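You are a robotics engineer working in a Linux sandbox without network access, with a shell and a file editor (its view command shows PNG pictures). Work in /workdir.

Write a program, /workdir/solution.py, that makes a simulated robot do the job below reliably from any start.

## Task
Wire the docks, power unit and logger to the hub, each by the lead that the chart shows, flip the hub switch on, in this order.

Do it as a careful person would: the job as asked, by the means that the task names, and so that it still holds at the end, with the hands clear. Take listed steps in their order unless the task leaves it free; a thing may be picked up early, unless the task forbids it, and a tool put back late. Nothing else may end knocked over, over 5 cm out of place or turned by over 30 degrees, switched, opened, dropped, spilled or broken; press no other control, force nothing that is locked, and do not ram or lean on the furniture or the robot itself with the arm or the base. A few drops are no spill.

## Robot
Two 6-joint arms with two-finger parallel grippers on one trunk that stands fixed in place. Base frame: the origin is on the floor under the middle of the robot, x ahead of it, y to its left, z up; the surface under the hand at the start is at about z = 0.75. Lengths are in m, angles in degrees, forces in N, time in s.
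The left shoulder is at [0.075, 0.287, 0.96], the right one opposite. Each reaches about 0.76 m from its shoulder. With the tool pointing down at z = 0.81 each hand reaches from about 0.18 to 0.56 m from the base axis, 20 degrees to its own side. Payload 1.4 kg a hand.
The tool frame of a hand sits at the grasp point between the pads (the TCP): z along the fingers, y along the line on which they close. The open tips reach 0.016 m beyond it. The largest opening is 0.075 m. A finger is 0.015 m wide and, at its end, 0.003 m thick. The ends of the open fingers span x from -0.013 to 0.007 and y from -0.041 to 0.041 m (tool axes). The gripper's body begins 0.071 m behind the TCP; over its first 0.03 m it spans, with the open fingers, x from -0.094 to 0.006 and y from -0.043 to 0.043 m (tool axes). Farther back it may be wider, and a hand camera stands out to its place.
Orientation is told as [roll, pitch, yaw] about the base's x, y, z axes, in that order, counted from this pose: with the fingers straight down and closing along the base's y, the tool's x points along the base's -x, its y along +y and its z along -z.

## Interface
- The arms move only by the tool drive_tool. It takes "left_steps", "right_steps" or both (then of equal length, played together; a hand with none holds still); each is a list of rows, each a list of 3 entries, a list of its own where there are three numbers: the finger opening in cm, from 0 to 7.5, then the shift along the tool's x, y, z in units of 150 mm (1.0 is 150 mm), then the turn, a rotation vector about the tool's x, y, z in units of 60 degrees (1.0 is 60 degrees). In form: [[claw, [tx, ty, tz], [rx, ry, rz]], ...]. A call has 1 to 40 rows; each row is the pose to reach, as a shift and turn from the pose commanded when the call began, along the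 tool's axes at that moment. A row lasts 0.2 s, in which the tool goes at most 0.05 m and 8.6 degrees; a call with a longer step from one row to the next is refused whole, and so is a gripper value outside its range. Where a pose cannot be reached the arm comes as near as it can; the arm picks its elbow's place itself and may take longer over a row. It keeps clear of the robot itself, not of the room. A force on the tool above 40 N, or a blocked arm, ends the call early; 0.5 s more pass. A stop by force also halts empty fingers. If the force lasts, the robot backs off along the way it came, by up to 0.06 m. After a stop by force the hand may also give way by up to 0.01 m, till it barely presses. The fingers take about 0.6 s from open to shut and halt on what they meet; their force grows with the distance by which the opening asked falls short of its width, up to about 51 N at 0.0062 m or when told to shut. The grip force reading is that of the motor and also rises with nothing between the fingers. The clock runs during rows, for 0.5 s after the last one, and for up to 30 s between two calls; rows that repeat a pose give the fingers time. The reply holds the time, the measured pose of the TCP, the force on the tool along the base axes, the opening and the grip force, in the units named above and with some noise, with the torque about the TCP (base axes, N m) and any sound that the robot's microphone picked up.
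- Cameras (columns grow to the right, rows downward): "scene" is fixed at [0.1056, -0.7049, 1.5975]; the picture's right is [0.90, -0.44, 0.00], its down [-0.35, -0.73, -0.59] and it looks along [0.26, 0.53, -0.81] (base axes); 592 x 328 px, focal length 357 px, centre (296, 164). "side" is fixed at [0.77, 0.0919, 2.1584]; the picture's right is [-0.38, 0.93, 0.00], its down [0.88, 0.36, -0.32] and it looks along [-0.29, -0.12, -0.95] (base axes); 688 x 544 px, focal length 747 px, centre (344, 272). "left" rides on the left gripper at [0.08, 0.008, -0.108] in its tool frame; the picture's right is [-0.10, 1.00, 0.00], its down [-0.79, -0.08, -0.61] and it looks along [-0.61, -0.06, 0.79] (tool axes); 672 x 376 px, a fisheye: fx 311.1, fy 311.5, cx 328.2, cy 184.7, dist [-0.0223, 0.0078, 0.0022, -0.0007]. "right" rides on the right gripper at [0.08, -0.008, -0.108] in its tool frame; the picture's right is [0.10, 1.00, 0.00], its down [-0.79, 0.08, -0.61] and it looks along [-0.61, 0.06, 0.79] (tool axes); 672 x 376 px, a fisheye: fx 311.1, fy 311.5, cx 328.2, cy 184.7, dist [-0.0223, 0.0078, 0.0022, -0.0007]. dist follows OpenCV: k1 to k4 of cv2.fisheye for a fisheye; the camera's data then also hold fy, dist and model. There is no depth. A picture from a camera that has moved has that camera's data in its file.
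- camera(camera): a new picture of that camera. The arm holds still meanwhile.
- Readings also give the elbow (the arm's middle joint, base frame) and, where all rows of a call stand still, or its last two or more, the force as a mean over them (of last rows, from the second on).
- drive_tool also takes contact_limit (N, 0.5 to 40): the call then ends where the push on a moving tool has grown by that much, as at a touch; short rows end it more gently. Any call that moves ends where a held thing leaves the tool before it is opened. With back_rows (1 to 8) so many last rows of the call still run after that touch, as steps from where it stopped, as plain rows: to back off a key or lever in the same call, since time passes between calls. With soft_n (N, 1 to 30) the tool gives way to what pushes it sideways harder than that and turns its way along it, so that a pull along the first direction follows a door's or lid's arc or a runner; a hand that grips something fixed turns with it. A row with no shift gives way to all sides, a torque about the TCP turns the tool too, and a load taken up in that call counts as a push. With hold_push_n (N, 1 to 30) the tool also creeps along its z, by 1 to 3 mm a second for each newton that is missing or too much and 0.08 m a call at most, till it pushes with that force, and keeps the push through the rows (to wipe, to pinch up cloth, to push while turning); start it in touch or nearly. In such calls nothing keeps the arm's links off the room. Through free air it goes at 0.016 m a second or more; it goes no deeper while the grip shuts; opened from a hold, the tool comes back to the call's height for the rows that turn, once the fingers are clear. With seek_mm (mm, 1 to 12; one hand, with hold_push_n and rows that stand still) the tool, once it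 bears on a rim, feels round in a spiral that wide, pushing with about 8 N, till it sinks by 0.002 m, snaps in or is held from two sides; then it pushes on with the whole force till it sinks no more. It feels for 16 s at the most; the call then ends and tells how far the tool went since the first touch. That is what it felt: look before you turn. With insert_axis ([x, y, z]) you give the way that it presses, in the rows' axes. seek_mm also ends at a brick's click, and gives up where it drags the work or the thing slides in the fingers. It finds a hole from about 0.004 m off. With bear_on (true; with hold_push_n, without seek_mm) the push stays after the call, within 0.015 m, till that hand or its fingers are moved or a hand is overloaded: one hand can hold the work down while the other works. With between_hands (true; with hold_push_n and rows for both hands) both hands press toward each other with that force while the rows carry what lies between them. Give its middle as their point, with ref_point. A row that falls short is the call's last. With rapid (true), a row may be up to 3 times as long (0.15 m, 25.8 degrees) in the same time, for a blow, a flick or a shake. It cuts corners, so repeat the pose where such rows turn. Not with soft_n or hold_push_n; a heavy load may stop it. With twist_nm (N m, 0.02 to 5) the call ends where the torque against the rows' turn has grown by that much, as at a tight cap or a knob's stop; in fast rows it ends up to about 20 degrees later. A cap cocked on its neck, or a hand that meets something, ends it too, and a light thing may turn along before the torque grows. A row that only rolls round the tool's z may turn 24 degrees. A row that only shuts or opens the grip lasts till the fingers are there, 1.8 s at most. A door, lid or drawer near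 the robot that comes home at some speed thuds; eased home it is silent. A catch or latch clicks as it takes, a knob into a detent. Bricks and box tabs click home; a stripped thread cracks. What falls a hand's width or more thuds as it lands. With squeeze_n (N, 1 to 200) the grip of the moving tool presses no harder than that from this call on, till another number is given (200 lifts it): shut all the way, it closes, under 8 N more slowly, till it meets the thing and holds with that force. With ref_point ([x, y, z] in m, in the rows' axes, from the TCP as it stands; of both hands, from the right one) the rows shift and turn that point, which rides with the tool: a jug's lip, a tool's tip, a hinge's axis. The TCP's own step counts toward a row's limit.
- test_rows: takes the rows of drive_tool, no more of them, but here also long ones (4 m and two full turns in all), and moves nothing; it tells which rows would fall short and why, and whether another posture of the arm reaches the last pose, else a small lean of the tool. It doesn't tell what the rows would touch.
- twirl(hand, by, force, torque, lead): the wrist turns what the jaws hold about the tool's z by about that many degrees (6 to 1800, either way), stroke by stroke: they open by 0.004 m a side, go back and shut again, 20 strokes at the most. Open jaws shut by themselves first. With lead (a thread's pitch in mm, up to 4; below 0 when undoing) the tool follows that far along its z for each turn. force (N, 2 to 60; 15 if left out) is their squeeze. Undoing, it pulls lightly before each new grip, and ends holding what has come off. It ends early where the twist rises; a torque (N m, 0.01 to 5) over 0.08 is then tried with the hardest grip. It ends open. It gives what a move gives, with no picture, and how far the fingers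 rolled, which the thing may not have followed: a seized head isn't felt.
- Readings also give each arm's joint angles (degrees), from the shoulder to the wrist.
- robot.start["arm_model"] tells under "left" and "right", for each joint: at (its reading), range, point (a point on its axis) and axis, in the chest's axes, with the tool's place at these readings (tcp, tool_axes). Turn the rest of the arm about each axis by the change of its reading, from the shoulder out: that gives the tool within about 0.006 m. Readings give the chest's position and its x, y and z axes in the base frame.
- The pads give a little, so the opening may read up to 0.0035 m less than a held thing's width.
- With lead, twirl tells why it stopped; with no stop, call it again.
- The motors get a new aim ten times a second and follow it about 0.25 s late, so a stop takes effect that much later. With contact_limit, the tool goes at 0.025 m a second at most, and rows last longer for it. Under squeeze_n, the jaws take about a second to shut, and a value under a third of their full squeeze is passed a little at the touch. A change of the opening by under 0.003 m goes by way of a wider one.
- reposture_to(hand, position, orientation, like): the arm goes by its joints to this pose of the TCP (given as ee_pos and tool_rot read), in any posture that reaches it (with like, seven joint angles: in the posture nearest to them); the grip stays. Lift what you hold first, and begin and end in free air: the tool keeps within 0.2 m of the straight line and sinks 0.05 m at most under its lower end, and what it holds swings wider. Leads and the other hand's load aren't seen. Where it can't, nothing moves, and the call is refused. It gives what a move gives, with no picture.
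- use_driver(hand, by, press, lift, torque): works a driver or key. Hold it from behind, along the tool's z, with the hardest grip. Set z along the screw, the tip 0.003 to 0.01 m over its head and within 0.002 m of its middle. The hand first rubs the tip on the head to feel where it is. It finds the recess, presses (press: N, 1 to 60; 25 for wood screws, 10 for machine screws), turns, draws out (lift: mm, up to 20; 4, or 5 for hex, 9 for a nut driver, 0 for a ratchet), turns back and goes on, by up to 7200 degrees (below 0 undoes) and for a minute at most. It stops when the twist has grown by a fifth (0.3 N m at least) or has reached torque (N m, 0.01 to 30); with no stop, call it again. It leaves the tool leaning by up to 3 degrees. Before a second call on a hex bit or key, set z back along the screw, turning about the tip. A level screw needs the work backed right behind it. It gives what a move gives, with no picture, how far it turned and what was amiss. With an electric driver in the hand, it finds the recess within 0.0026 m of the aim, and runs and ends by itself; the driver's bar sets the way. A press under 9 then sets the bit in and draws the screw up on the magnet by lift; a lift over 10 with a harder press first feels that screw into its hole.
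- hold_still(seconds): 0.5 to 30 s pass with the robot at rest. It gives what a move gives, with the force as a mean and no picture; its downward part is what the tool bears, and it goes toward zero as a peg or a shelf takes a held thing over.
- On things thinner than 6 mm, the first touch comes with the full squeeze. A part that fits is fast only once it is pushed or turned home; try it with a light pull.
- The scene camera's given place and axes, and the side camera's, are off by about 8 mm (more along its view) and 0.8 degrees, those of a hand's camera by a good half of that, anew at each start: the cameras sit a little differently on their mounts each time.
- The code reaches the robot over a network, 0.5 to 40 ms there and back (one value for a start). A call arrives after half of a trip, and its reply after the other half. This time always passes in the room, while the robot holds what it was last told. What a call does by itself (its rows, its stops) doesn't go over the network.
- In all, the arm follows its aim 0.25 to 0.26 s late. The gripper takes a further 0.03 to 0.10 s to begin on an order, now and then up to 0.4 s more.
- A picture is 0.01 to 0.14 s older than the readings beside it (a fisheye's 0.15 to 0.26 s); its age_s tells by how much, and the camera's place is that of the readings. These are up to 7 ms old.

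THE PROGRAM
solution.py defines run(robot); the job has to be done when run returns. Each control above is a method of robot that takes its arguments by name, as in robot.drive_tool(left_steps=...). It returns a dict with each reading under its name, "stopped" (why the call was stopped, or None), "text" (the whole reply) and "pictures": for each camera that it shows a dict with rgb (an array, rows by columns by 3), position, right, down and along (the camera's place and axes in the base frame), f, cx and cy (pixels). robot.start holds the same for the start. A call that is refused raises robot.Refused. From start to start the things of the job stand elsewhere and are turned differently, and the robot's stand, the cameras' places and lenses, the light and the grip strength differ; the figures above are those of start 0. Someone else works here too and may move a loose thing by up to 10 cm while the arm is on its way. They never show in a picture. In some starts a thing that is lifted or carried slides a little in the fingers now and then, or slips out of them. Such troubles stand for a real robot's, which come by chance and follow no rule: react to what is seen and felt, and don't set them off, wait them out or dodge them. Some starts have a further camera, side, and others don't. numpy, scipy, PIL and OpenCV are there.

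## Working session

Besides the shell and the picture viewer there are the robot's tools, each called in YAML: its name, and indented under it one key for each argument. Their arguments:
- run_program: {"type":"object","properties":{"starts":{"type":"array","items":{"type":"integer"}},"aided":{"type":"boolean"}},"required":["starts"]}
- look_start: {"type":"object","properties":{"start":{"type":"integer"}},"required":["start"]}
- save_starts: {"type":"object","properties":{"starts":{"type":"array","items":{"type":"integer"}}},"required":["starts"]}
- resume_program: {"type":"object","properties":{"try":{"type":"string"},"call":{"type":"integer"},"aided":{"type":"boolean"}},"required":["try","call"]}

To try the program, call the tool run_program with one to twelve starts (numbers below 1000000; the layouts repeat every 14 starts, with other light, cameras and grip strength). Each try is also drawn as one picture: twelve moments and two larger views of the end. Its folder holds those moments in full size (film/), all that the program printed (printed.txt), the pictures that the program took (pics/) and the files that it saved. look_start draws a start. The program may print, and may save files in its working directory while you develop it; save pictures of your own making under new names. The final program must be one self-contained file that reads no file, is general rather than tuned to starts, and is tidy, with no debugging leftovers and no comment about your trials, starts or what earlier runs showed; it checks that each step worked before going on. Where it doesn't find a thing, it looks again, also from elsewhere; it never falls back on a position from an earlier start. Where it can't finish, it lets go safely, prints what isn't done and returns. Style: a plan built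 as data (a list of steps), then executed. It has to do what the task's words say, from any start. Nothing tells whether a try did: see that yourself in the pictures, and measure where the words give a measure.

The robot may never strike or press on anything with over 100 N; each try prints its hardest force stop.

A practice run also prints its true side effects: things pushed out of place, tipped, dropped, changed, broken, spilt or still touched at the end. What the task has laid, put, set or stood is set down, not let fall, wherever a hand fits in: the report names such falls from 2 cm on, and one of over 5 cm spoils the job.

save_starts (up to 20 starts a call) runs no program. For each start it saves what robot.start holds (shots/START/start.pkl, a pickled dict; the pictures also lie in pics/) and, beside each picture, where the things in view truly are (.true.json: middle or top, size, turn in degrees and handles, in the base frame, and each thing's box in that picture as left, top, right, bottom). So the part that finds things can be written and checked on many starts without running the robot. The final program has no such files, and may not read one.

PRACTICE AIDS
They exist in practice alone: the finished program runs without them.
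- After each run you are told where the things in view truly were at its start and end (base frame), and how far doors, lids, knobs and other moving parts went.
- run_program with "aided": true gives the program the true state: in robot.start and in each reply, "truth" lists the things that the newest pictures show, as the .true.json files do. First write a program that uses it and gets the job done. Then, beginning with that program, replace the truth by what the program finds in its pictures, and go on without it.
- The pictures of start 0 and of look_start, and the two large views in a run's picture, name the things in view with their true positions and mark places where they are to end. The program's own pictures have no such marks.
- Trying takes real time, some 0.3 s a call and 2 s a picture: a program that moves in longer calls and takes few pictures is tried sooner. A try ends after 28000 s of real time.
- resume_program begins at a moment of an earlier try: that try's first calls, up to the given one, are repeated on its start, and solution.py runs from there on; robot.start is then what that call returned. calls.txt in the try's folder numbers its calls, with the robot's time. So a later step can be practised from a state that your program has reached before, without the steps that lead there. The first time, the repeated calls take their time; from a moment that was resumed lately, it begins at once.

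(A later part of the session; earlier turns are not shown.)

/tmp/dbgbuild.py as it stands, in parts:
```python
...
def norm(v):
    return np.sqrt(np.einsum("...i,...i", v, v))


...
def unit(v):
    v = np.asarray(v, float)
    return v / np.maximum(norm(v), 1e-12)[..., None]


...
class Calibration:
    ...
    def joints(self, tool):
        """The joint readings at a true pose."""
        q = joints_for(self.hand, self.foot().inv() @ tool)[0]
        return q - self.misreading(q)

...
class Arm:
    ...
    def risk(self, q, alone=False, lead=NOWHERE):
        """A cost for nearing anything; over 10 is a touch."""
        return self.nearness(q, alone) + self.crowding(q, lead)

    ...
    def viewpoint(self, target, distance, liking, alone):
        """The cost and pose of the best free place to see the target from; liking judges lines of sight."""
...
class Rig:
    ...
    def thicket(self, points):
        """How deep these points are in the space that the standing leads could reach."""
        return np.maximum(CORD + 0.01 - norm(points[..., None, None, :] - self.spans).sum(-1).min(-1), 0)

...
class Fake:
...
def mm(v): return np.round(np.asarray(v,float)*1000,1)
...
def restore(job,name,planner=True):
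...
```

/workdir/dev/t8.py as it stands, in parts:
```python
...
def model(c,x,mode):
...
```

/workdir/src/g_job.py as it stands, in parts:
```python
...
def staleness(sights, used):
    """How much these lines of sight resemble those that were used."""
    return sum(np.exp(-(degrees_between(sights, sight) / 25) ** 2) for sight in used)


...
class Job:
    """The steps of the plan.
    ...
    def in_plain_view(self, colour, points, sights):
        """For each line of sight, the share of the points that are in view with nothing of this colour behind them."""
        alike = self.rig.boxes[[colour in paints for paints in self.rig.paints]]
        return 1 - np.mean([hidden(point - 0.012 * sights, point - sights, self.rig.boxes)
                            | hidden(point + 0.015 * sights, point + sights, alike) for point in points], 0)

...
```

```bash
cd /workdir; cat src/e_arm.py
```

```text
# ---------------------------------------------------------------- the arms

JOINT_LOW = np.array([-148, -88, 2, -88, 20, -118.0])
JOINT_HIGH = np.array([173, 118, 175, 88, 160, 118.0])
STIFFNESS = np.array([80, 80, 80, 11, 10, 10.0])
SHOULDER = {hand: np.array([0.06, 0.3 * SIDE[hand], 0.96]) for hand in HANDS}
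UPPER_ARM, FOREARM, WRIST = 0.264, np.array([0.245, 0, 0.06]), 0.074
WRIST_TO_TCP = np.array([0.044, 0, 0.1663])
STRAIGHT = 13.8  # the reading of a straight elbow
LEAST_BEND = 15  # an elbow that is straighter than this may snap through to the wrong side
LINK_MASS = np.array([1.5, 1.0, 0.47, 0.4, 0.75])
LENS = np.array([0.08, 0, -0.108])
PAD = np.array([-0.002, 0, 0.008])
GAZE = np.array([-0.37, 0, 0.93])
FINGERTIP = np.array([0.0056, 0.0016, 0.0124])
TRUNK = np.array([[-0.2, -0.41, 0.77, 0.16, 0.41, 0.85], [-0.04, -0.04, 0, 0.04, 0.04, 2],
                  [0, 0.26, 0.8, 0.1, 0.34, 1], [0, -0.34, 0.8, 0.1, -0.26, 1]])
OPEN = 0.075
MOST_ROWS = 21  # keeps the turn within one call under half a circle
FENCE = 0.56  # the arms keep this near to the hub on either side
ENOUGH_SIGHTINGS = 7  # of the devices, before a hand's calibration is trusted
NOWHERE = np.array([[9, 9, -9.0]])


def chain(hand, q):
    """The joints' points and axes, and the tool's pose, at the joint angles q."""
    s, q = SIDE[hand], np.moveaxis(q, -1, 0)
    frame, points, axes = Pose(np.broadcast_to(SHOULDER[hand], q.shape[1:] + (3,))), [], []
    for axis, angle, link in ((-s * Z, q[0], 0.02 * X), (Y, q[1], UPPER_ARM * Z), (Y, q[2] - 90, FOREARM),
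                              (Y, q[3], WRIST * X), (s * Z, q[4] - 90, 0 * X), (-s * X, q[5], 0 * X)):
        points.append(frame.p)
        axes.append(frame.R @ axis)
        turn = frame.R @ about(axis, angle)
        frame = Pose(frame.p + turn @ link, turn)
    turn = frame.R @ np.column_stack([-Z, Y, X])
    return np.stack(points, -2), np.stack(axes, -2), Pose(frame.p + turn @ WRIST_TO_TCP, turn)


def joints_for(hand, tool):
    """The joint angles for a tool pose, and the length by which the arm could reach farther."""
    s = SIDE[hand]
    x, y, z = np.moveaxis(tool @ -WRIST_TO_TCP - SHOULDER[hand], -1, 0)
    heading = np.arctan2(y, x)
    R = spin(-heading[..., None] * Z) @ tool.R
    swing, pitch = np.arcsin(np.clip(R[..., 1, 2], -1, 1)), np.arctan2(-R[..., 2, 2], R[..., 0, 2])
    out, up = np.hypot(x, y) - 0.02 - WRIST * np.cos(pitch), z + WRIST * np.sin(pitch)
    a, b, span = UPPER_ARM, norm(FOREARM), np.hypot(out, up)
    elbow = np.maximum(np.arccos(np.clip((span ** 2 - a * a - b * b) / (2 * a * b), -1, 1)), np.radians(LEAST_BEND))
    upper = np.arctan2(up, out) + np.arctan2(b * np.sin(elbow), a + b * np.cos(elbow))
    fore = upper - elbow - np.arctan2(FOREARM[2], FOREARM[0])
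    rolled = spin(-swing[..., None] * Z) @ spin(-pitch[..., None] * Y) @ R
    roll = np.arctan2(rolled[..., 1, 0], -rolled[..., 2, 0])
    q = np.stack([-s * heading, np.pi / 2 - upper, upper - fore, pitch + fore, np.pi / 2 + s * swing, -s * roll], -1)
    return np.degrees(q), a + b - span


def wrist_turn(hand, q):
    """The tool's rotation at the joint angles q. The sign of its quaternion tells a whole turn from none."""
    s, q = SIDE[hand], q.T
    return (Rotation.from_euler("ZY", np.stack([-s * q[0], q[1:4].sum(0) - 90], -1), degrees=True)
            * Rotation.from_euler("ZXY", np.stack([s * (q[4] - 90), -s * q[5], 0 * q[5] + 90], -1), degrees=True))


def gravity_torques(points, axes, tool):
    centres = np.stack([points[..., 1:3, :].mean(-2), points[..., 2:4, :].mean(-2), points[..., 4, :],
                        points[..., 4, :], tool @ [-0.04, 0, -0.11]], -2)
    moments = np.cross(centres[..., None, :, :] - points[..., None, :], -9.81 * Z) * LINK_MASS[:, None]
    return (np.triu(np.ones((6, 5)), -1) * dot(moments, axes[..., None, :])).sum(-1)


class Calibration:
    """Where a hand truly is on the bench, learned from what its camera sees of the devices.

    The terms: the camera's shift and turn on its mount, each joint's offset, each joint's sag
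    for a newton metre, and the shift and turn of the arm's foot.
    """

    SPREAD = np.array([0.004, 0.004, 0.007] + [0.007] * 3 + [0.03] * 6 + [1e-6, 0.001, 0.002, 0.006, 0.006, 1e-6]
                      + [0.07, 0.07, 0.004] + [0.003, 0.003, 0.015])
    SLACK = np.diag([0.0004 ** 2] * 3 + [0.0015 ** 2] * 3)

    def __init__(self, hand, mount):
        self.hand, self.mount = hand, mount
        self.terms = np.zeros(len(self.SPREAD))
        self.covariance = np.diag(self.SPREAD ** 2)
        self.sightings, self.tips = [], (np.zeros((0, len(self.terms))), np.zeros(0))

    def foot(self):
        """The base frame as this arm has it, on the bench."""
        root, turn = SHOULDER[self.hand], spin(self.terms[21:])
        return Pose(root - turn @ root + self.terms[18:21] - WORK_AREA, turn)

    def lens(self):
        """The camera's pose in the tool's frame."""
        return self.mount @ Pose(self.terms[:3], spin(self.terms[3:6]))

    def misreading(self, q):
        return np.degrees(self.terms[6:12] + self.terms[12:18] * gravity_torques(*chain(self.hand, q)))

    def tool(self, q):
        """The true pose at the joint readings q."""
        return self.foot() @ chain(self.hand, q + self.misreading(q))[2]

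    def joints(self, tool):
        """The joint readings at a true pose."""
        q = joints_for(self.hand, self.foot().inv() @ tool)[0]
        return q - self.misreading(q)

    def room(self, tool):
        """Degrees left to the nearest limit of a joint, or of the reach."""
        q, spare = joints_for(self.hand, self.foot().inv() @ tool)
        q = q - np.degrees(self.terms[6:12])
        return np.minimum(np.minimum(q - JOINT_LOW, JOINT_HIGH - q).min(-1), 400 * spare)

    def camera(self, q):
        """The camera's true pose, and how it changes with the terms."""
        points, axes, tool = chain(self.hand, q)
        torques = gravity_torques(points, axes, tool)[..., None, :]
        camera, foot = self.tool(q) @ self.lens(), self.foot()
        points, axes = foot @ points, axes @ foot.R.T
        levers = camera.p[..., None, :] - points
        slope = np.zeros(q.shape + self.terms.shape)
        slope[..., :3, :3] = slope[..., 3:, 3:6] = camera.R
        slope[..., 6:12] = np.concatenate([np.cross(axes, levers), axes], -1).swapaxes(-1, -2)
        slope[..., 12:18] = slope[..., 6:12] * torques
        slope[..., 18:] = np.eye(6)
        slope[..., :3, 21:] = np.cross(np.eye(3), levers[..., :1, :]).swapaxes(-1, -2)
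        return camera, slope

    def learn(self, q, camera, information):
        doubt = np.linalg.inv(0.5 * information + np.eye(6)) + self.SLACK
        self.sightings.append((q, camera, np.linalg.inv(doubt)))
        self.solve()

    def learn_tips(self, pictures, gap):
        """Ties the camera to the fingertips, which stay dark in all its pictures while the rest changes."""
        light, picture = np.exp(np.max([picture.log.mean(-1) for picture in pictures], 0)), pictures[0]
        tips = (FINGERTIP + gap / 2 * Y) * [[1, 1, 1], [1, -1, 1]]
        expected, found = picture.project(tips, self.lens()), []
        for x, y in np.rint(expected).astype(int) - 14:
            patch = cv2.resize(light[y:y + 29, x:x + 29], None, fx=4, fy=4, interpolation=cv2.INTER_CUBIC)
            dark = patch < (np.percentile(patch, 5) + np.percentile(patch[:40], 30)) / 2
            labels = cv2.connectedComponents(dark.astype(np.uint8))[1]
            rows, columns = np.nonzero(labels == np.bincount(labels[dark]).argmax())
            found.append(np.array([columns[rows < rows.min() + 8].mean(), rows.min()]) / 4 + [x, y] - 0.375)
        miss = (found - expected).ravel()
        note('tips', miss.round(1))  #D
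        if np.abs(miss).max() < 10 and np.abs(miss[:2] - miss[2:]).max() < 4:
            moved = (self.lens() @ Pose().nudged(1e-5 * np.eye(6))).inv() @ tips
            slope = np.zeros((4, len(self.terms)))
            slope[:, :6] = (picture.project(moved, Pose()) - expected).reshape(6, 4).T / 1e-5
            self.tips = slope / 0.8, (miss + slope @ self.terms) / 0.8
            self.solve()

    def solve(self):
        tip_slope, tip_places = self.tips
        prior = np.diag(self.SPREAD ** -2.0) + tip_slope.T @ tip_slope
        postures, cameras, weights = zip(*self.sightings)
        postures, cameras, weights = np.array(postures), Pose.join(cameras), np.array(weights)
        for _ in range(3):
            model, slope = self.camera(postures)
            miss = model.minus(cameras)
            surprise = np.einsum("ni,nij,nj->n", miss, weights, miss) * (len(postures) > 3)
            weighted = slope.swapaxes(1, 2) @ weights / (1 + surprise / 30)[:, None, None]
            self.covariance = np.linalg.inv((weighted @ slope).sum(0) + prior)
            pull = np.einsum("nij,nj->i", weighted, miss) + prior @ self.terms - tip_places @ tip_slope
            self.terms = self.terms - self.covariance @ pull


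class Hand:
    """A hand's shape in its tool frame at one opening: fingers, body, motor and camera."""

    END = ((0.007, 0.016, 0.003), (-0.007, 0.016, 0.003), (-0.013, 0.013, 0.003))
    SEEN_END = ((0.002, 0.0155, 0.002), (-0.006, 0.0155, 0.002))
    KINK = ((0.006, -0.01, 0.006), (-0.028, -0.01, 0.005))
    ROOT = ((0.007, -0.058, 0.028), (-0.07, -0.058, 0.02))

    def __init__(self, gap):
        def fingers(profile, spacing):
            return [Solid([[x, s * (gap / 2 + y), z] for x, z, thick in profile for y in (0, thick)], spacing)
                    for s in (1, -1)]

        camera = np.vstack([box_corners(LENS - [0.008, 0.018, 0.026], LENS + [0.02, 0.018, 0.006]),
                            box_corners((-0.012, -0.004, -0.124), (-0.01, 0.004, -0.114))])
        rest = fingers(self.KINK + self.ROOT, 0.025) + [
            Solid(box_corners((-0.097, -0.046, -0.1), (0.008, 0.046, -0.058)), 0.035),
            Solid(box_corners((-0.075, -0.032, -0.2), (-0.012, 0.032, -0.1)), 0.05), Solid(camera, 0.04)]
        self.solids = fingers(self.END + self.KINK, 0.007) + rest
        self.seen = fingers(self.SEEN_END + self.KINK, 0.01) + rest
        self.points = np.concatenate([solid.points for solid in self.solids])
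        self.sides = np.repeat([1, -1, 1, -1, 0, 0, 0], [len(solid.points) for solid in self.solids])[:, None]
        self.balls = np.array([[x, s * y, z, radius] for s in (1, -1) for x, y, z, radius in (
            (-0.004, gap / 2 + 0.002, 0.004, 0.013), (-0.015, gap / 2 + 0.004, -0.022, 0.021),
            (-0.028, gap / 2 + 0.008, -0.048, 0.028), (-0.018, 0.022, -0.08, 0.033), (-0.072, 0.022, -0.08, 0.033))]
            + [[-0.044, 0, -0.125, 0.04], [-0.044, 0, -0.17, 0.042], [0.03, 0, -0.12, 0.02], [0.085, 0, -0.117, 0.028]])

    def distance(self, points):
        return np.min([solid.distance(points) for solid in self.solids], 0)


@lru_cache(None)
def hand_of_millimetres(gap):
    return Hand(gap / 1000)


def hand_shape(gap):
    return hand_of_millimetres(round(1000 * gap))


class Arm:
    """One arm. Poses are true ones on the bench; aim is the commanded pose as the robot reads it."""

    WRIST_BALLS = [11, 14, 15, 16, 17, 18, 19]
    HOOKS = [0, 5, 13]  # the balls of the fingertips and the camera
    BULKY = ~np.isin(np.arange(22), [0, 1, 2, 5, 6, 7])  # all balls but those of the fingers

    def __init__(self, rig, hand):
        self.rig, self.hand = rig, hand
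        self.aim, self.opening = self.read, min(self.gap, OPEN)
        self.load, self.sag, self.resting, self.failures = None, np.zeros(6), False, []
        self.jolted = False  # after a stop the aim is known only roughly, until the arm rests in free air
        self.model = Calibration(hand, self.read.inv() @ Picture(rig.robot.start["pictures"][hand]).given)

    def reading(self, name):
        return self.rig.readings[f"{self.hand}_{name}"]

    @property
    def read(self):
        turn = Rotation.from_euler("xyz", self.reading("tool_rot"), degrees=True).as_matrix()
        return Pose(self.reading("ee_pos"), turn @ DOWN)

    @property
    def gap(self):
        return self.reading("finger_gap")

    @property
    def q(self):
        return joints_for(self.hand, self.read)[0]

    @property
    def aim_q(self):
        return joints_for(self.hand, self.aim)[0]

    @property
    def pose(self):
        return self.model.tool(self.q)

    @property
    def other(self):
        return self.rig.arms[OTHER[self.hand]]

    def winding(self, plugs, grips):
        """360 where the arm, with these grips, has turned a plug once more than its pose tells; else 0."""
        wrist = wrist_turn(self.hand, self.model.joints(plugs @ grips))
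        return 360 * (dot(wrist.as_quat(), (plugs.rotation() * grips.rotation()).as_quat()) < 0)

    def twist(self):
        """The twist of the lead in hand, but for a constant."""
        plug = self.pose @ self.load.pose
        return self.load.twists(plug) + self.winding(plug, self.load.pose.inv())

    def rows(self, reads):
        steps = self.aim.inv() @ reads
        return {self.hand + "_steps": [[100 * self.opening, list(p / 0.15), list(turn / 60)]
                                       for p, turn in zip(steps.p, np.degrees(rotvec(steps.R)))]}

    def note_aim(self, aim, reply):
        self.aim, self.jolted = (self.read, True) if reply["stopped"] else (aim, self.jolted)

    def bend_elbow(self):
        """Raises a straight arm with its wrist at the limit, which leaves the elbow only the right way to bend."""
        q = np.delete(self.reading("joint angles"), 2)
        if q[2] < STRAIGHT + LEAST_BEND / 3:
            q[1:4] = q[1] - 45, 60, 85
            aim = chain(self.hand, q)[2]
            turn = Rotation.from_matrix(aim.R @ DOWN).as_euler("xyz", degrees=True)
            self.note_aim(aim, self.rig.call("reposture_to", hand=self.hand, position=aim.p.tolist(),
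                                             orientation=turn.tolist(), like=np.insert(q, 2, 0).tolist()))
            self.rig.call("hold_still", seconds=2)

    def drive(self, postures, step=0.04, pressing=False):
        """Goes through these joint postures, each in one row or more; returns what the robot said."""
        rows, last = [], self.aim_q
        for q in np.clip(postures, np.minimum(JOINT_LOW, last), np.maximum(JOINT_HIGH, last)):
            path = chain(self.hand, np.linspace(last, q, 9))[2]
            change = path[1:].minus(path[:-1])
            count = int(8 * max(norm(change[:, :3]).max() / step, np.degrees(norm(change[:, 3:]).max()) / 8)) + 1
            rows += list(np.linspace(last, q, count + 1)[1:])
            last = q
        said, self.resting = "", self.resting and not rows
        for first in range(0, len(rows), MOST_ROWS):
            reads = chain(self.hand, np.array(rows[first:first + MOST_ROWS]))[2]
            short = re.search(r"\(row (\d+): ([^;]*)", self.rig.call("test_rows", **self.rows(reads))["text"])
            if short:
                if "other arm" not in short[2]:
                    self.failures += [(rows[first + int(short[1]) - 1], 12)] * 2
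                raise Obstructed(f"the {self.hand} arm cannot go there: {short[2]}")
            before, pops = self.load and self.twist(), self.rig.pops
            sunk = self.load and self.load.sunk(self.pose @ self.load.pose)
            start, reply = self.pose.p, self.rig.call("drive_tool", **self.rows(reads))
            said += reply["text"]
            self.note_aim(reads[-1], reply)
            if sunk:
                self.rig.pops = max(self.rig.pops - 1, pops)  # one pop is that of the plug in hand
            if self.rig.pops > pops:
                self.rig.popped_at = min(start, self.pose.p, key=lambda point: -self.rig.thicket(point)) * [1, 1, 0.3]
            if self.load:
                self.load.twist = wrapped(self.load.twist + self.twist() - before, 720)
                self.load.follow(self.pose @ self.load.pose)
            if reply["stopped"] and not (pressing and "blocked" in reply["stopped"]):
                raise Trouble(reply["stopped"])
        return said

    def grip(self, opening, rows=2, **squeeze):
        self.opening = opening
        self.note_aim(self.aim, self.rig.call("drive_tool", **self.rows(Pose.join([self.aim] * rows)), **squeeze))
        return self.gap

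    def balls(self, q):
        """Balls that cover the hand and the arm: their middles and radii."""
        joints, axes, tool = chain(self.hand, q + np.degrees(self.model.terms[6:12]))
        hand = hand_shape(max(self.opening, 0.012)).balls
        motor = joints[..., 4, :] + 0.055 * SIDE[self.hand] * axes[..., 4, :]
        links = [motor] + [joints[..., a, :] + share * (joints[..., a + 1, :] - joints[..., a, :])
                           for a, share in ((3, 0), (2, 0.75), (2, 0.5), (2, 0.25), (2, 0), (1, 0.5), (1, 0))]
        middles = np.concatenate([tool @ hand[:, :3], np.stack(links, -2)], -2)
        return self.model.foot() @ middles, np.concatenate([hand[:, 3], np.full(len(links), 0.045)])

    def crowding(self, q, lead=NOWHERE):
        """A cost for nearing the trunk, the fence, the standing leads, a loose lead, and postures that failed."""
        middles, radii = self.balls(q)
        trunk = (box_distance(self.rig.base().inv() @ middles, TRUNK) - radii)[..., :-3].min(-1)
        fence = (np.abs(middles[..., 1]) + radii)[..., :-3].max(-1) - FENCE
        cost = np.minimum(np.maximum(0.024 - trunk, 0) / 0.01, 3) ** 2 + (np.maximum(fence, 0) / 0.01) ** 2
        for points, margin, weight in ((self.rig.cords, 0.01, 50), (lead, 0.015, 150)):
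            cost = cost + weight * np.maximum(margin + radii - ball_distance(middles, points, 0), 0).max(-1)
        cost = cost + 6 * self.rig.thicket(middles[..., self.HOOKS, :]).max(-1)
        return cost + sum(3 * np.exp(-dot(q - failed, q - failed) / width ** 2) for failed, width in self.failures)

    def risk(self, q, alone=False, lead=NOWHERE):
        """A cost for nearing anything; over 10 is a touch."""
        return self.nearness(q, alone) + self.crowding(q, lead)

    def nearness(self, q, alone=False):
        """The part of the risk that comes from the table, the devices and the other arm."""
        middles, radii = self.balls(q)
        gaps = np.minimum(middles[..., 2], box_distance(middles, self.rig.boxes))
        if not alone:
            others, sizes = self.other.balls(self.other.q)
            gaps = np.minimum(gaps, ball_distance(middles, others, sizes + 0.01 * self.BULKY) - 0.01 * self.BULKY)
        return 10 * (np.maximum(0.03 - (gaps - radii).min(-1), 0) / 0.03) ** 3

    def way_out(self):
        """Postures that draw the empty fingers back along their own line, out of any loop of a lead."""
        backs = np.linspace(0, 0.16, 9)
        lifts = np.repeat([0, 0.4, 1], 5)[:, None]
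        leans = np.tile([0 * X, X, -X, Y, -Y], (3, 1))[:, None]
        ways = self.model.tool(self.aim_q).backed(backs).shifted((lifts * np.maximum(backs - 0.04, 0))[..., None] * Z)
        ways = ways @ Pose(R=spin(3.5 * backs[:, None] * leans))
        q = self.model.joints(ways)
        near, crowd = self.nearness(q), self.crowding(q)
        free = (self.model.room(ways) > 1) & (near < max(near[0, 0], 3) + 0.5) & (crowd < crowd[0, 0] + 3)
        caught = 0.6 * self.rig.thicket(ways.p) + np.maximum(0.11 - ball_distance(ways.p, self.rig.lead, 0), 0)
        passable = np.cumprod(free | (backs == 0), 1)
        costs = np.where(passable, caught + 0.01 * backs + 0.015 * (lifts + norm(leans)), np.inf)
        way, end = np.unravel_index(costs.argmin(), costs.shape)
        note(self.hand, 'way out', way, end, mm(caught[way, [0, end]]))  #D
        return q[way, 1:end + 1]

    def back_off(self):
        with suppress(Obstructed):
            self.drive(self.way_out(), 0.025)

    def travel(self, tool):
        """Goes to a pose through free air, by the best of many ways."""
        goal, count = self.model.joints(tool), 120
        if not self.load:
            self.back_off()
        for scatter in (1, 1.5, 2):
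            start = self.aim_q
            shares = (RANDOM.uniform(0, 0.5, (count, 2)) + [0, 0.5])[..., None]
            detour = RANDOM.normal([-0.015, 0, 0.06], 0.05, (count, 1, 3)) + RANDOM.normal(0, 0.025, (count, 2, 3))
            vias = self.model.tool(start + shares * (goal - start))
            vias = vias.shifted(detour * np.linspace(0, 1.5 * scatter, count)[:, None, None])
            ways = np.hstack([np.tile(start, (count, 1, 1)), self.model.joints(vias), np.tile(goal, (count, 1, 1))])
            path = np.linspace(ways[:, :-1], ways[:, 1:], 7, axis=2).reshape(count, -1, 6)
            near, tools = self.nearness(path), self.model.tool(path)
            if self.load:
                near = near + self.load.strain(tools @ self.load.pose)
            risks = near + self.crowding(path, NOWHERE if self.load else self.rig.lead)
            lengths = norm(np.diff(tools.p, axis=1)) + 0.002 * np.abs(np.diff(path, axis=1)).max(-1)
            costs = (lengths * (3 + 10 * risks[:, 1:])).sum(1) + risks.max(1)
            costs[(self.model.room(vias).min(1) < 1) | (near.max(1) > max(10, near[0, [0, -1]].max() + 1))] = np.inf
            best = costs.argmin()
            note(self.hand, 'travel', mm(tool.p), best, round(costs[best], 1), risks[best, [0, -1]].round(1), round(risks[best].max(), 1))  #D
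            if np.isfinite(costs[best]):
                with suppress(Obstructed):
                    self.drive([*ways[best, 1:], *self.shaken(goal)[3:]], 0.03 if self.load else 0.04)
                    if self.jolted:
                        self.aim, self.jolted = self.read, False
                    self.sag = np.zeros(6)
                    return
        self.failures.append((goal, 20))
        raise Trouble(f"the {self.hand} arm has no free way")

    def viewpoint(self, target, distance, liking, alone):
        """The cost and pose of the best free place to see the target from; liking judges lines of sight."""
        count = 2500
        turns = tool_axes(RANDOM.uniform(-150, 150, count), RANDOM.uniform(-40, 70, count))
        farther, aside = RANDOM.uniform(0, 0.8, count) ** 2, RANDOM.normal(0, 0.12, count)
        gaze = unit(GAZE + aside[:, None] * Y) * distance * (1 + farther[:, None])
        tools = Pose(target - (turns @ (LENS + gaze)[..., None])[..., 0], turns)
        keep = self.model.room(tools) > 4
        if not keep.any():
            return np.inf, None
        tools, other = tools[keep], self.other.pose.inv()
        q, sights = self.model.joints(tools), unit(target - tools @ LENS)
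        targets, base = np.tile(target, (len(q), 1)), self.rig.base().inv()
        grazing = sum(hidden(base @ targets, base @ (tools @ LENS), TRUNK[:1] + margin * np.array([0, 0, 0, 1, 0, 1]))
                      for margin in (0.005, 0.017, 0.03))
        blocked = hidden(targets, tools @ LENS, self.rig.boxes)
        for solid in () if alone else hand_shape(self.other.gap).seen:
            blocked |= solid.hit(other @ target, -sights @ other.R.T) < distance
        costs = (self.risk(q, alone, self.rig.lead) + 5 * blocked + 2.5 * grazing - liking(sights)
                 + 0.005 * np.abs(q - self.aim_q).max(-1) + 3 * (farther + aside ** 2)[keep]
                 + 0.3 * np.abs(tools.x[:, 1]))
        return costs.min(), tools[costs.argmin()]

    @staticmethod
    def shaken(q, shake=1.0):
        """Postures that die away round q, so that the joints' friction lets them come to rest there."""
        return [q + shake * size * np.array([1, 1, 1, 2, 2, 2]) for size in (0.5, -0.4, 0.3, -0.2, 0.1, 0)]

    def line(self, end, spacing=0.015):
        start = self.model.tool(self.aim_q)
        change = end.minus(start)
        shares = np.linspace(0, 1, int(norm(change[:3]) / spacing) + 2)[1:, None]
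        return list(self.model.joints(start.nudged(shares * change)))

    def slide(self, tool, step=0.02):
        """Goes straight to a pose."""
        return self.drive(self.line(tool, step), 1.1 * step)

    def settle(self, tool, within=0.001, shake=1.0, point=PAD, tries=4):
        """Brings a point of the tool to rest as at this pose, despite sag and friction. Returns how far off it is."""
        goal = self.model.joints(tool)
        errors = []  #D
        for _ in range(tries):
            q = goal + self.sag
            self.drive(self.line(self.model.tool(q)) + self.shaken(q, shake), 0.02)
            errors.append(mm(self.pose @ point - tool @ point))  #D
            if norm(self.pose @ point - tool @ point) < within:
                break
            self.sag = np.clip(self.sag + 0.7 * (goal - self.q), -2.5, 2.5)
        note(self.hand, 'settle', *errors, self.sag.round(2))  #D
        return norm(self.pose @ point - tool @ point)

    def pressing(self, tool, point, force):
        """The postures to command so that a point of the tool presses with this force."""
        q = self.model.joints(tool)
        points, axes, _ = chain(self.hand, q)
        foot = self.model.foot()
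        levers = (tool @ point)[..., None, :] - foot @ points
        return q + np.degrees(np.cross(axes @ foot.R.T, levers) @ force / STIFFNESS)

    def rest(self):
        """Goes out of the way, up in front of its shoulder. If the other hand bars that, it goes first."""
        def go(arm):
            if not arm.resting:
                arm.travel(arm.model.foot() @ Pose([0.29, 0.33 * SIDE[arm.hand], 1.0], tool_axes(0, 5)))
            arm.resting = True

        try:
            go(self)
        except Trouble:
            if self.other.load:
                raise
            go(self.other)
            go(self)

    def look(self):
        """A picture from the hand's camera, placed on the bench as well as the devices allow."""
        picture = Picture(self.rig.call("camera", camera=self.hand)["pictures"][self.hand])
        q = joints_for(self.hand, picture.given @ self.model.mount.inv())[0]
        guess, slope = self.model.camera(q)
        picture.pose = guess
        for solid in hand_shape(self.gap).seen[:5]:
            picture.cover(solid, self.model.tool(q), ["black"], 0.001)
        for solid in hand_shape(self.other.gap).seen:
            picture.cover(solid, self.other.pose, ["black"], 0.001)
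        picture.cover(box_solid(*TRUNK[0]), self.rig.base(), PAINT, 0.005)
        stage = np.digitize(len(self.model.sightings), [1, ENOUGH_SIGHTINGS])
        doubt = slope @ self.model.covariance @ slope.T + (4 if stage == 2 else 40) * self.model.SLACK
        starts = guess.nudged(RANDOM.multivariate_normal(np.zeros(6), doubt, 30) * (np.arange(30) > 0)[:, None])
        if stage == 0:
            match_bench(picture, doubt)
            starts = Pose().nudged(RANDOM.normal(size=(60, 6)) * ([0.002] * 3 + [0.025] * 2 + [0.005])) @ picture.pose
        fits = []
        for picture.pose in starts[:2] if stage == 2 else starts:
            fits.append((*fit_camera(picture, guess, doubt, [10, 7, 5, 4, 3, 2, 2][stage:]), picture.pose))
        agree, share, information, picture.pose = max(fits, key=lambda fit: fit[0])
        picture.quality = agree, round(share, 2)  #D
        picture.guess = guess  #D
        if agree >= (60, 45, 25)[stage] and share > (0.72, 0.57, 0.5)[stage]:
            pull = np.linalg.solve(doubt, picture.pose.minus(guess))
            alone = picture.pose.nudged(np.linalg.solve(information + np.linalg.inv(20 * doubt), pull))
            self.model.learn(q, alone, information)
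            if not self.other.model.sightings:
                self.other.model.terms[18:21] = self.model.terms[18:21]
        else:
            picture.pose = guess
        picture.tool = picture.pose @ self.model.lens().inv()
        for box, colours in zip(self.rig.boxes, self.rig.paints):
            picture.cover(box_solid(*box), Pose(), colours, 0.001)
        return picture


class Rig:
    """The robot with its newest readings, and what is in its way: boxes, standing leads and the loose lead."""

    def __init__(self, robot):
        self.robot, self.readings = robot, dict(robot.start)
        self.arms = {hand: Arm(self, hand) for hand in HANDS}
        self.boxes, self.paints, self.cords, self.lead = FIXTURES, FIXTURE_PAINT, NOWHERE, NOWHERE
        self.spans = NOWHERE[None, [0, 0]] * [[1], [-1]]  # both ends of each standing lead
        self.pops = 0  # how many plugs were heard to come out
        self.popped_at = np.zeros(3)  # where the hand was then

    def base(self):
        """The robot's base frame on the bench, by where the two arms have their shoulders."""
        left, right = (self.arms[hand].model.foot() @ SHOULDER[hand] for hand in HANDS)
        turn = spin(np.arctan2(right[0] - left[0], left[1] - right[1]) * Z)
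        return Pose((left + right) / 2 - turn @ (SHOULDER["left"] * [1, 0, 1]), turn)

    def thicket(self, points):
        """How deep these points are in the space that the standing leads could reach."""
        return np.maximum(CORD + 0.01 - norm(points[..., None, None, :] - self.spans).sum(-1).min(-1), 0)

    def call(self, name, **arguments):
        try:
            reply = getattr(self.robot, name)(**arguments)
        except self.robot.Refused as refusal:
            raise Trouble(f"{name} was refused: {refusal}")
        self.readings.update(reply)
        self.pops += sum(sounds.count("pop") for sounds in re.findall("heard:.*", reply["text"]))
        return reply
```

```bash
cd /workdir/dev; cat ln3.py; cat ln2.py; cat ../src/c_bench.py | sed -n 1,80p
```

```text
from rb import *
job=S.Job(S.Fake(31)); S.restore(job,'/workdir/runs/038_start31/state_12_1260.pkl')
seat=job.seated['red dock'][1]
print(S.leaning(S.USB_C,seat,0).minus(seat), S.leaning(S.USB_C,seat,np.int64(-16)).minus(seat), len(S.leaning(S.USB_C,seat,np.arange(3))))
for s in [c+' dock' for c in S.DOCK_Y]:
    load,seat=job.seated[s]; grips=job.planner.grips
    for lean in (0,-20):
        st=[S.leaning(load.plug,seat,a) for a in {0,lean}]
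        for arm in job.arms.values():
            c=np.max([job.planner.seating(arm,load.plug,x,grips) for x in st],0)+S.weakness(load.plug,grips)
            t=seat@grips[np.unravel_index(c.argmin(),c.shape)]
            print(s,lean,arm.hand,c.min().round(1),t.z.round(2),t.y.round(2))
    def look_at(target,distance,liking):
        for arm in job.arms.values():
            c,t=arm.viewpoint(target,distance,liking,alone=True); v=target-t@S.LENS
            print('   view',arm.hand,round(c,1),S.unit(v).round(2),round(S.norm(v),2),'risk',arm.risk(arm.model.joints(t),True).round(2),'thicket',S.mm(job.rig.thicket(t.p)),S.mm(t.p))
        raise KeyError
    job.look_at=look_at
    try: next(job.views_of(s))
    except KeyError: pass
from rb import *
from functools import lru_cache
ang=np.arange(-28,29,4.0)
sh=0.5*np.stack(np.meshgrid(range(-3,4),range(-3,4)),-1).reshape(-1,1,2)
for start in sys.argv[1:]:
  for n,c,d,P,depth,behind in sorted(pickle.load(open(f'/tmp/ln_{start}.pkl','rb')),key=lambda r:r[1]):
    pic=S.Picture(d); pic.pose=S.Pose(*P); pic.depth=depth; pic.behind=behind
    seat=S.Pose(S.SOCKETS[c+' dock'],S.DOWN); mid=seat@S.MIDDLE; sight=S.unit(mid-pic.pose.p)
    view=S.View(pic,c,mid-0.02*sight)
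    poses=seat.turned(S.about(S.Y,ang),S.USB_C.tip).shifted(0.007*np.abs(np.radians(ang))[:,None]*S.Z)
    sc=np.array([view.score(S.USB_C,p.shifted(np.zeros((len(sh),3))),sh).max() for p in poses])
    up=sc[np.abs(ang)<=4].max(); ln=np.where(np.abs(ang)>=12,sc,-99)
    print(start,n,c.ljust(6),'d %.2f'%S.norm(mid-pic.pose.p),sight.round(2),'best',ang[sc.argmax()],'up %.1f lean %.1f'%(up,ln.max()),'sharp',np.round([view.agreement(S.USB_C,seat)[1],view.agreement(S.USB_C,poses[ln.argmax()])[1]],2), '<<<' if ln.max()>up else '')
# ---------------------------------------------------------------- the devices
# The bench frame lies on the table under the middle of the hub's row of sockets, with x
# toward the docks. The devices are screwed down in one set; where it stands is found by sight.

WORK_AREA = np.array([0.46, -0.07, 0.75])  # in the base frame: the search for the bench begins here
BEVEL = 0.0015
DOCK_Y = {"red": 0.15, "yellow": 0.05, "green": -0.05, "blue": -0.15}
UNIT_Y = {"power unit": 0.276, "logger": -0.276}
PORT_Y = {"POWER": 0.085, "1": 0.051, "2": 0.017, "3": -0.017, "4": -0.051, "DATA": -0.085}
HUB_TOP, DEVICE_TOP = 0.0268, 0.0257
HOUSINGS = np.array([[-0.0375, -0.1296, 0, 0.0237, 0.1296, HUB_TOP]]
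                    + [[0.0551, y - 0.0368, 0, 0.0935, y + 0.0368, DEVICE_TOP] for y in DOCK_Y.values()]
                    + [[-0.0038, y - 0.0375, 0, 0.1056, y + 0.0375, DEVICE_TOP] for y in UNIT_Y.values()])
MICE = np.array([[0.097, y - 0.037, 0, 0.212, y + 0.037, 0.045] for y in DOCK_Y.values()])
DEVICES = np.vstack([HOUSINGS, MICE])
SOCKETS = {**{name: np.array([0, y, HUB_TOP]) for name, y in PORT_Y.items()},
           **{name + " dock": np.array([0.0742, y, DEVICE_TOP]) for name, y in DOCK_Y.items()},
           **{name: np.array([0.0216, y, DEVICE_TOP]) for name, y in UNIT_Y.items()}}
MOUTHS = {"power unit": (0.0055, 0.0055), "logger": (0.0126, 0.0086),
          **{name + " dock": (0.0102, 0.0048) for name in DOCK_Y}}
MOUTH_RISE = 0.001  # a socket's dark mouth is seen this much above the housing's rounded edges
HOUSING_PAINT = ["black", *DOCK_Y, "white", "white"]
KNOB = np.array([-0.02, -0.122, 0, 0.012, -0.108, 0.041])
KNOB_ON, KNOB_TRAVEL = np.array([0, -0.115, 0.041]), 0.013 * X  # the middle of its top, and its way from OFF to there
CHART = np.array([0.21, -0.22, 0, 0.4, 0.22, 0.3])
SHADE = np.array([-0.042, -0.135, 0, 0.06, 0.135, 0.001]), np.array([0.03, -0.19, 0, 0.21, 0.19, 0.001])
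MAINS_CORDS = np.array([[0.105, y - 0.016, 0, 0.16, y + 0.016, 0.015] for y in UNIT_Y.values()])
FIXTURES = np.vstack([DEVICES, KNOB, CHART, *SHADE, MAINS_CORDS])
FIXTURE_PAINT = ([[paint] for paint in HOUSING_PAINT] + [[paint, "white", "black"] for paint in DOCK_Y]
                 + [["red", "yellow"], list(PAINT)] + [["black"]] * 4)


def housing_edges():
    """Short pieces of the housings' edges: middle, half length, both faces' normals, weight."""
    pieces = []

    def add(start, end, first, second, weight):
        start, end = (np.array(p) - BEVEL * (first + second) for p in (start, end))
        trim = 0.004 * unit(end - start)
        start, end = start + trim, end - trim
        count = max(1, round(norm(end - start) / 0.018))
        for k in range(count):
            step = (end - start) / count
            pieces.append([*(start + step * (k + 0.5)), *step / 2, *first, *second, weight])

    for (x0, y0, _, x1, y1, top), paint in zip(HOUSINGS, HOUSING_PAINT):
        add((x0, y0, 0), (x0, y1, 0), -Z, -X, 0.3)
        for x, ahead in ((x0, -X), (x1, X)):
            add((x, y0, top), (x, y1, top), Z, ahead, 1)
        for y, aside in ((y0, -Y), (y1, Y)):
            add((x0, y, top), (x1, y, top), Z, aside, 1)
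            add((x0, y, 0), (x0, y, top), aside, -X, 1)
            if paint not in DOCK_Y:
                add((x1, y, 0), (x1, y, top), aside, X, 1)
    return np.array(pieces)


EDGES = housing_edges()


def hidden(points, eye, boxes):
    """Which points these boxes hide from the eye."""
    ray = (eye - points)[:, None] + 1e-9
    a, b = (boxes[:, :3] + 0.002 - points[:, None]) / ray, (boxes[:, 3:] - 0.002 - points[:, None]) / ray
    enter, leave = np.minimum(a, b).max(-1), np.maximum(a, b).min(-1)
    return ((leave > enter) & (leave > 0) & (enter < 1)).any(1)


def visible_edges(picture):
    middle, half, first, second = np.split(EDGES[:, :12], 4, 1)
    view = unit(picture.pose.p - middle)
    facing = np.column_stack([(view * first).sum(1), (view * second).sum(1)])
    crease = facing.min(1) > 0
    out = unit(np.cross(half, view))
    out *= np.sign((out * (first + second)).sum(1))[:, None]
    out[crease] = unit(first + second)[crease]
    points = middle + BEVEL * out
    runs = picture.project(points[:, None] + half[:, None] * np.linspace(-0.8, 0.8, 7)[:, None])
    along = runs[:, -1] - runs[:, 0]
    keep = ((facing.max(1) > 0) & (np.abs(facing).min(1) > 0.12) & ~hidden(points, picture.pose.p, DEVICES)
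```

```bash
cd /workdir/dev; ls /tmp/ln_*.pkl; timeout 280 python3 ln2.py 105 | awk '{print}' | cut -c1-130 | head -80
```

```text
/tmp/ln_105.pkl
/tmp/ln_31.pkl
105 894 blue   d 0.28 [ 0.88  0.17 -0.44] best -28.0 up -37.7 lean -26.9 sharp [0.17 0.23] <<<
105 910 blue   d 0.30 [ 0.95 -0.25 -0.18] best 0.0 up -44.0 lean -45.8 sharp [0.12 0.14] 
105 947 blue   d 0.16 [ 0.84  0.06 -0.54] best 28.0 up 14.1 lean 17.1 sharp [0.45 0.46] <<<
105 1104 blue   d 0.22 [ 0.92  0.32 -0.25] best 8.0 up 27.1 lean 27.6 sharp [0.54 0.57] <<<
105 1139 blue   d 0.26 [ 0.72 -0.39 -0.57] best 0.0 up 15.7 lean 4.4 sharp [0.49 0.41] 
105 1164 blue   d 0.23 [ 0.61 -0.06 -0.79] best 4.0 up 15.4 lean 12.8 sharp [0.49 0.47] 
105 1182 blue   d 0.27 [ 0.49  0.01 -0.87] best 4.0 up 8.8 lean 8.6 sharp [0.45 0.44] 
105 1207 blue   d 0.31 [ 0.76  0.34 -0.55] best 8.0 up 13.9 lean 13.2 sharp [0.48 0.47] 
105 1248 blue   d 0.29 [ 0.88  0.17 -0.44] best 4.0 up 20.5 lean 19.1 sharp [0.54 0.53] 
105 1331 blue   d 0.25 [ 0.75  0.55 -0.36] best 8.0 up 6.2 lean 6.2 sharp [0.47 0.47] <<<
105 1392 blue   d 0.27 [ 0.86 -0.08 -0.5 ] best 0.0 up 12.9 lean 10.2 sharp [0.53 0.5 ] 
105 894 green  d 0.32 [ 0.79  0.47 -0.39] best 8.0 up 11.4 lean 11.5 sharp [0.49 0.5 ] <<<
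105 910 green  d 0.29 [ 0.98  0.09 -0.18] best 28.0 up 9.6 lean 10.9 sharp [0.57 0.58] <<<
105 947 green  d 0.19 [ 0.7   0.57 -0.44] best 8.0 up 18.7 lean 19.4 sharp [0.43 0.5 ] <<<
105 948 green  d 0.26 [ 0.67 -0.6  -0.43] best 8.0 up -4.1 lean -9.9 sharp [0.44 0.44] 
105 1083 green  d 0.32 [ 0.73 -0.52 -0.44] best 8.0 up 13.6 lean 13.4 sharp [0.47 0.5 ] 
105 1139 green  d 0.24 [ 0.79 -0.01 -0.62] best 28.0 up -1.1 lean 6.6 sharp [0.45 0.49] <<<
105 1219 green  d 0.20 [ 0.33  0.91 -0.26] best 4.0 up 69.6 lean 43.0 sharp [0.49 0.46] 
105 1248 green  d 0.32 [ 0.79  0.46 -0.4 ] best 12.0 up 3.9 lean 6.3 sharp [0.53 0.57] <<<
105 1331 green  d 0.31 [ 0.59  0.75 -0.29] best 4.0 up 8.5 lean 6.2 sharp [0.51 0.52] 
105 1392 green  d 0.28 [ 0.83  0.27 -0.48] best 8.0 up 15.8 lean 15.7 sharp [0.5  0.51] 
105 1011 red    d 0.20 [ 0.94 -0.32 -0.13] best 8.0 up 23.9 lean 29.0 sharp [0.47 0.56] <<<
105 1053 red    d 0.32 [ 0.63 -0.29 -0.72] best 0.0 up 14.0 lean 9.5 sharp [0.54 0.52] 
105 1056 red    d 0.20 [ 0.11 -0.57 -0.81] best 0.0 up 3.1 lean -4.8 sharp [0.33 0.26] 
105 1064 red    d 0.32 [ 0.89  0.16 -0.42] best 4.0 up 23.3 lean 22.4 sharp [0.66 0.65] 
105 1076 red    d 0.25 [ 0.82 -0.15 -0.55] best 0.0 up 22.4 lean 22.2 sharp [0.59 0.56] 
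105 947 yellow d 0.26 [ 0.51  0.8  -0.32] best -16.0 up 4.8 lean 9.9 sharp [0.51 0.55] <<<
105 1012 yellow d 0.20 [ 0.77  0.56 -0.32] best -20.0 up 3.4 lean 22.5 sharp [0.46 0.49] <<<
105 1056 yellow d 0.27 [ 0.08 -0.79 -0.6 ] best -20.0 up 11.7 lean 30.8 sharp [0.43 0.53] <<<
105 1061 yellow d 0.28 [ 0.72 -0.55 -0.43] best -8.0 up 24.7 lean 25.1 sharp [0.55 0.6 ] <<<
105 1064 yellow d 0.32 [ 0.89 -0.15 -0.42] best 20.0 up 15.1 lean 20.6 sharp [0.58 0.61] <<<
105 1073 yellow d 0.32 [ 0.52  0.05 -0.85] best -16.0 up -2.7 lean -0.4 sharp [0.54 0.57] <<<
105 1076 yellow d 0.28 [ 0.73 -0.48 -0.49] best -8.0 up 19.6 lean 18.9 sharp [0.54 0.55] 
105 1364 yellow d 0.32 [ 0.69  0.51 -0.51] best -12.0 up 10.7 lean 16.0 sharp [0.5  0.55] <<<
105 1392 yellow d 0.33 [ 0.73  0.55 -0.42] best -16.0 up 5.2 lean 16.3 sharp [0.41 0.54] <<<
```

```bash
cd /workdir/dev; cat > ln4.py <<'E'
from rb import *
import sys
job=S.Job(S.Fake(31)); S.restore(job,'/workdir/runs/038_start31/state_12_1260.pkl')
for dist,scale,steep in ((0.22,1,0.6),(0.27,1,0.6),(0.27,0.6,0.7),(0.3,0.6,0.7)):
  print(dist,scale,steep)
  for s in [c+' dock' for c in S.DOCK_Y]:
    load,seat=job.seated[s]
    points = seat.p + np.outer([0.004, 0.014, 0.024], S.Z); seen=[]
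    def plainly(sights):
        return scale*(4 * job.in_plain_view(load.colour, points, sights) - 5 * np.maximum(-sights[:, 2] - steep, 0)
                + 6 * np.minimum(np.abs(sights[:, 1]), 0.6) - 3 * S.staleness(sights, seen))
    for k in range(2):
        c,t,arm=min([(*arm.viewpoint(points[1],dist,plainly,alone=True),arm) for arm in job.arms.values()],key=lambda o:o[0]); v=points[1]-t@S.LENS
        seen.append(v)
        print('  ',s.ljust(12),arm.hand.ljust(5),round(c,1),S.unit(v).round(2),round(S.norm(v),2),'risk',arm.risk(arm.model.joints(t),True).round(2),'thicket',S.mm(job.rig.thicket(t.p)),S.mm(job.rig.thicket(t@S.LENS)),S.mm(t.p), 'cords', S.mm(S.norm(job.rig.cords-t.p).min()))
E
timeout 400 python3 ln4.py
```

```text
0.22 1 0.6
   red dock     left  -1.7 [ 0.02 -1.   -0.09] 0.23 risk 0.25 thicket 27.1 0.0 [ 97.  245.5  82.6] cords 80.8
   red dock     left  0.5 [ 0.26 -0.95 -0.14] 0.22 risk 0.5 thicket 51.0 0.0 [ 78.4 244.1  86.3] cords 63.6
   yellow dock  left  0.5 [ 0.36 -0.92 -0.15] 0.27 risk 2.09 thicket 107.5 37.1 [ 10.2 164.7  94.4] cords 55.0
   yellow dock  right 0.2 [ 0.53  0.83 -0.15] 0.22 risk 2.38 thicket 203.3 81.3 [ 40.7 -34.8  87.4] cords 40.1
   green dock   left  0.2 [ 0.28 -0.95 -0.12] 0.23 risk 2.34 thicket 202.3 112.2 [53.  44.5 85.9] cords 29.6
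   green dock   right -0.3 [ 0.07  0.99 -0.14] 0.28 risk 0.68 thicket 68.4 0.0 [  76.5 -199.6   96. ] cords 53.6
   blue dock    right -1.3 [ 0.23  0.97 -0.09] 0.23 risk 0.37 thicket 49.5 0.0 [  76.8 -254.1   83.3] cords 58.8
   blue dock    left  1.5 [ 0.5  -0.82 -0.26] 0.31 risk 1.22 thicket 115.0 11.9 [-26.1 -15.6 119.8] cords 30.2
0.27 1 0.6
   red dock     left  -1.9 [ 0.05 -0.99 -0.12] 0.28 risk 0.08 thicket 0.0 0.0 [ 88.9 293.   91.4] cords 71.7
   red dock     right -0.6 [ 0.55  0.83 -0.07] 0.33 risk 0.89 thicket 121.1 0.0 [-43.4 -10.3  89. ] cords 45.3
   yellow dock  left  -1.4 [ 0.13 -0.98 -0.12] 0.3 risk 0.34 thicket 49.6 0.0 [ 81.2 224.4  94.4] cords 73.6
   yellow dock  right -0.5 [ 0.53  0.83 -0.14] 0.28 risk 1.36 thicket 133.9 40.0 [-26.1 -59.2  94.9] cords 28.1
   green dock   left  -0.8 [ 0.54 -0.84 -0.09] 0.34 risk 0.65 thicket 93.8 0.0 [-34.2 130.1  92.5] cords 51.3
   green dock   right -0.4 [ 0.41  0.91 -0.1 ] 0.37 risk 0.35 thicket 47.3 0.0 [ -34.3 -262.3   97.9] cords 55.2
   blue dock    right -1.4 [ 0.22  0.97 -0.11] 0.27 risk 0.42 thicket 46.5 0.0 [  53.5 -285.7   89.3] cords 34.9
   blue dock    left  -0.4 [ 0.44 -0.89 -0.13] 0.36 risk 0.88 thicket 120.6 23.8 [-34.2  49.2 103.6] cords 37.0
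0.27 0.6 0.7
   red dock     left  1.2 [ 0.07 -1.   -0.06] 0.27 risk 0.23 thicket 21.5 0.0 [ 75.7 289.4  82.1] cords 59.2
   red dock     right 2.2 [ 0.55  0.82 -0.16] 0.32 risk 0.73 thicket 103.0 0.0 [-45.7   6.7 103.4] cords 48.7
   yellow dock  left  1.5 [ 0.06 -0.99 -0.14] 0.27 risk 0.61 thicket 85.1 0.9 [ 85.9 187.4  92.8] cords 44.5
   yellow dock  right 2.8 [ 0.41  0.9  -0.13] 0.36 risk 0.43 thicket 52.2 1.6 [ -54.1 -140.6  102.9] cords 68.1
   green dock   right 2.4 [ 0.45  0.89 -0.05] 0.34 risk 0.52 thicket 78.0 0.0 [ -29.  -230.2   84.3] cords 64.1
   green dock   left  2.2 [ 0.53 -0.84 -0.1 ] 0.36 risk 0.46 thicket 59.3 0.0 [-51.4 141.4  96.7] cords 68.7
   blue dock    right 1.6 [ 0.17  0.97 -0.16] 0.29 risk 0.1 thicket 1.5 0.0 [  63.4 -306.5  100.1] cords 55.9
   blue dock    left  2.8 [ 0.52 -0.82 -0.24] 0.33 risk 0.54 thicket 74.8 0.0 [-50.6  -2.6 120.6] cords 56.8
0.3 0.6 0.7
   red dock     left  0.9 [ 0.21 -0.97 -0.15] 0.3 risk 0.04 thicket 0.0 0.0 [ 60.4 317.1  98.3] cords 61.4
   red dock     left  2.4 [ 0.46 -0.78 -0.42] 0.3 risk 0.08 thicket 14.8 0.0 [ -0.4 268.7 142.1] cords 31.9
   yellow dock  left  1.7 [ 0.44 -0.9  -0.07] 0.34 risk 0.52 thicket 77.7 0.0 [-26.8 230.2  88.6] cords 60.7
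   yellow dock  right 2.4 [ 0.52  0.76 -0.38] 0.33 risk 0.35 thicket 48.3 0.0 [-34.2 -82.3 147.3] cords 47.5
   green dock   right 2.1 [ 0.06  1.   -0.07] 0.31 risk 0.75 thicket 69.3 0.0 [  67.5 -227.    85.8] cords 63.7
   green dock   left  2.2 [ 0.38 -0.92 -0.13] 0.4 risk 0.41 thicket 58.6 0.0 [-43.4 191.4 109. ] cords 69.5
   blue dock    right 2.0 [ 0.53  0.8  -0.27] 0.3 risk 0.21 thicket 30.4 0.0 [  -7.6 -281.2  118.7] cords 35.3
   blue dock    left  2.0 [ 0.53 -0.84 -0.15] 0.35 risk 0.8 thicket 120.1 0.0 [-35.5  33.  107. ] cords 41.6
```

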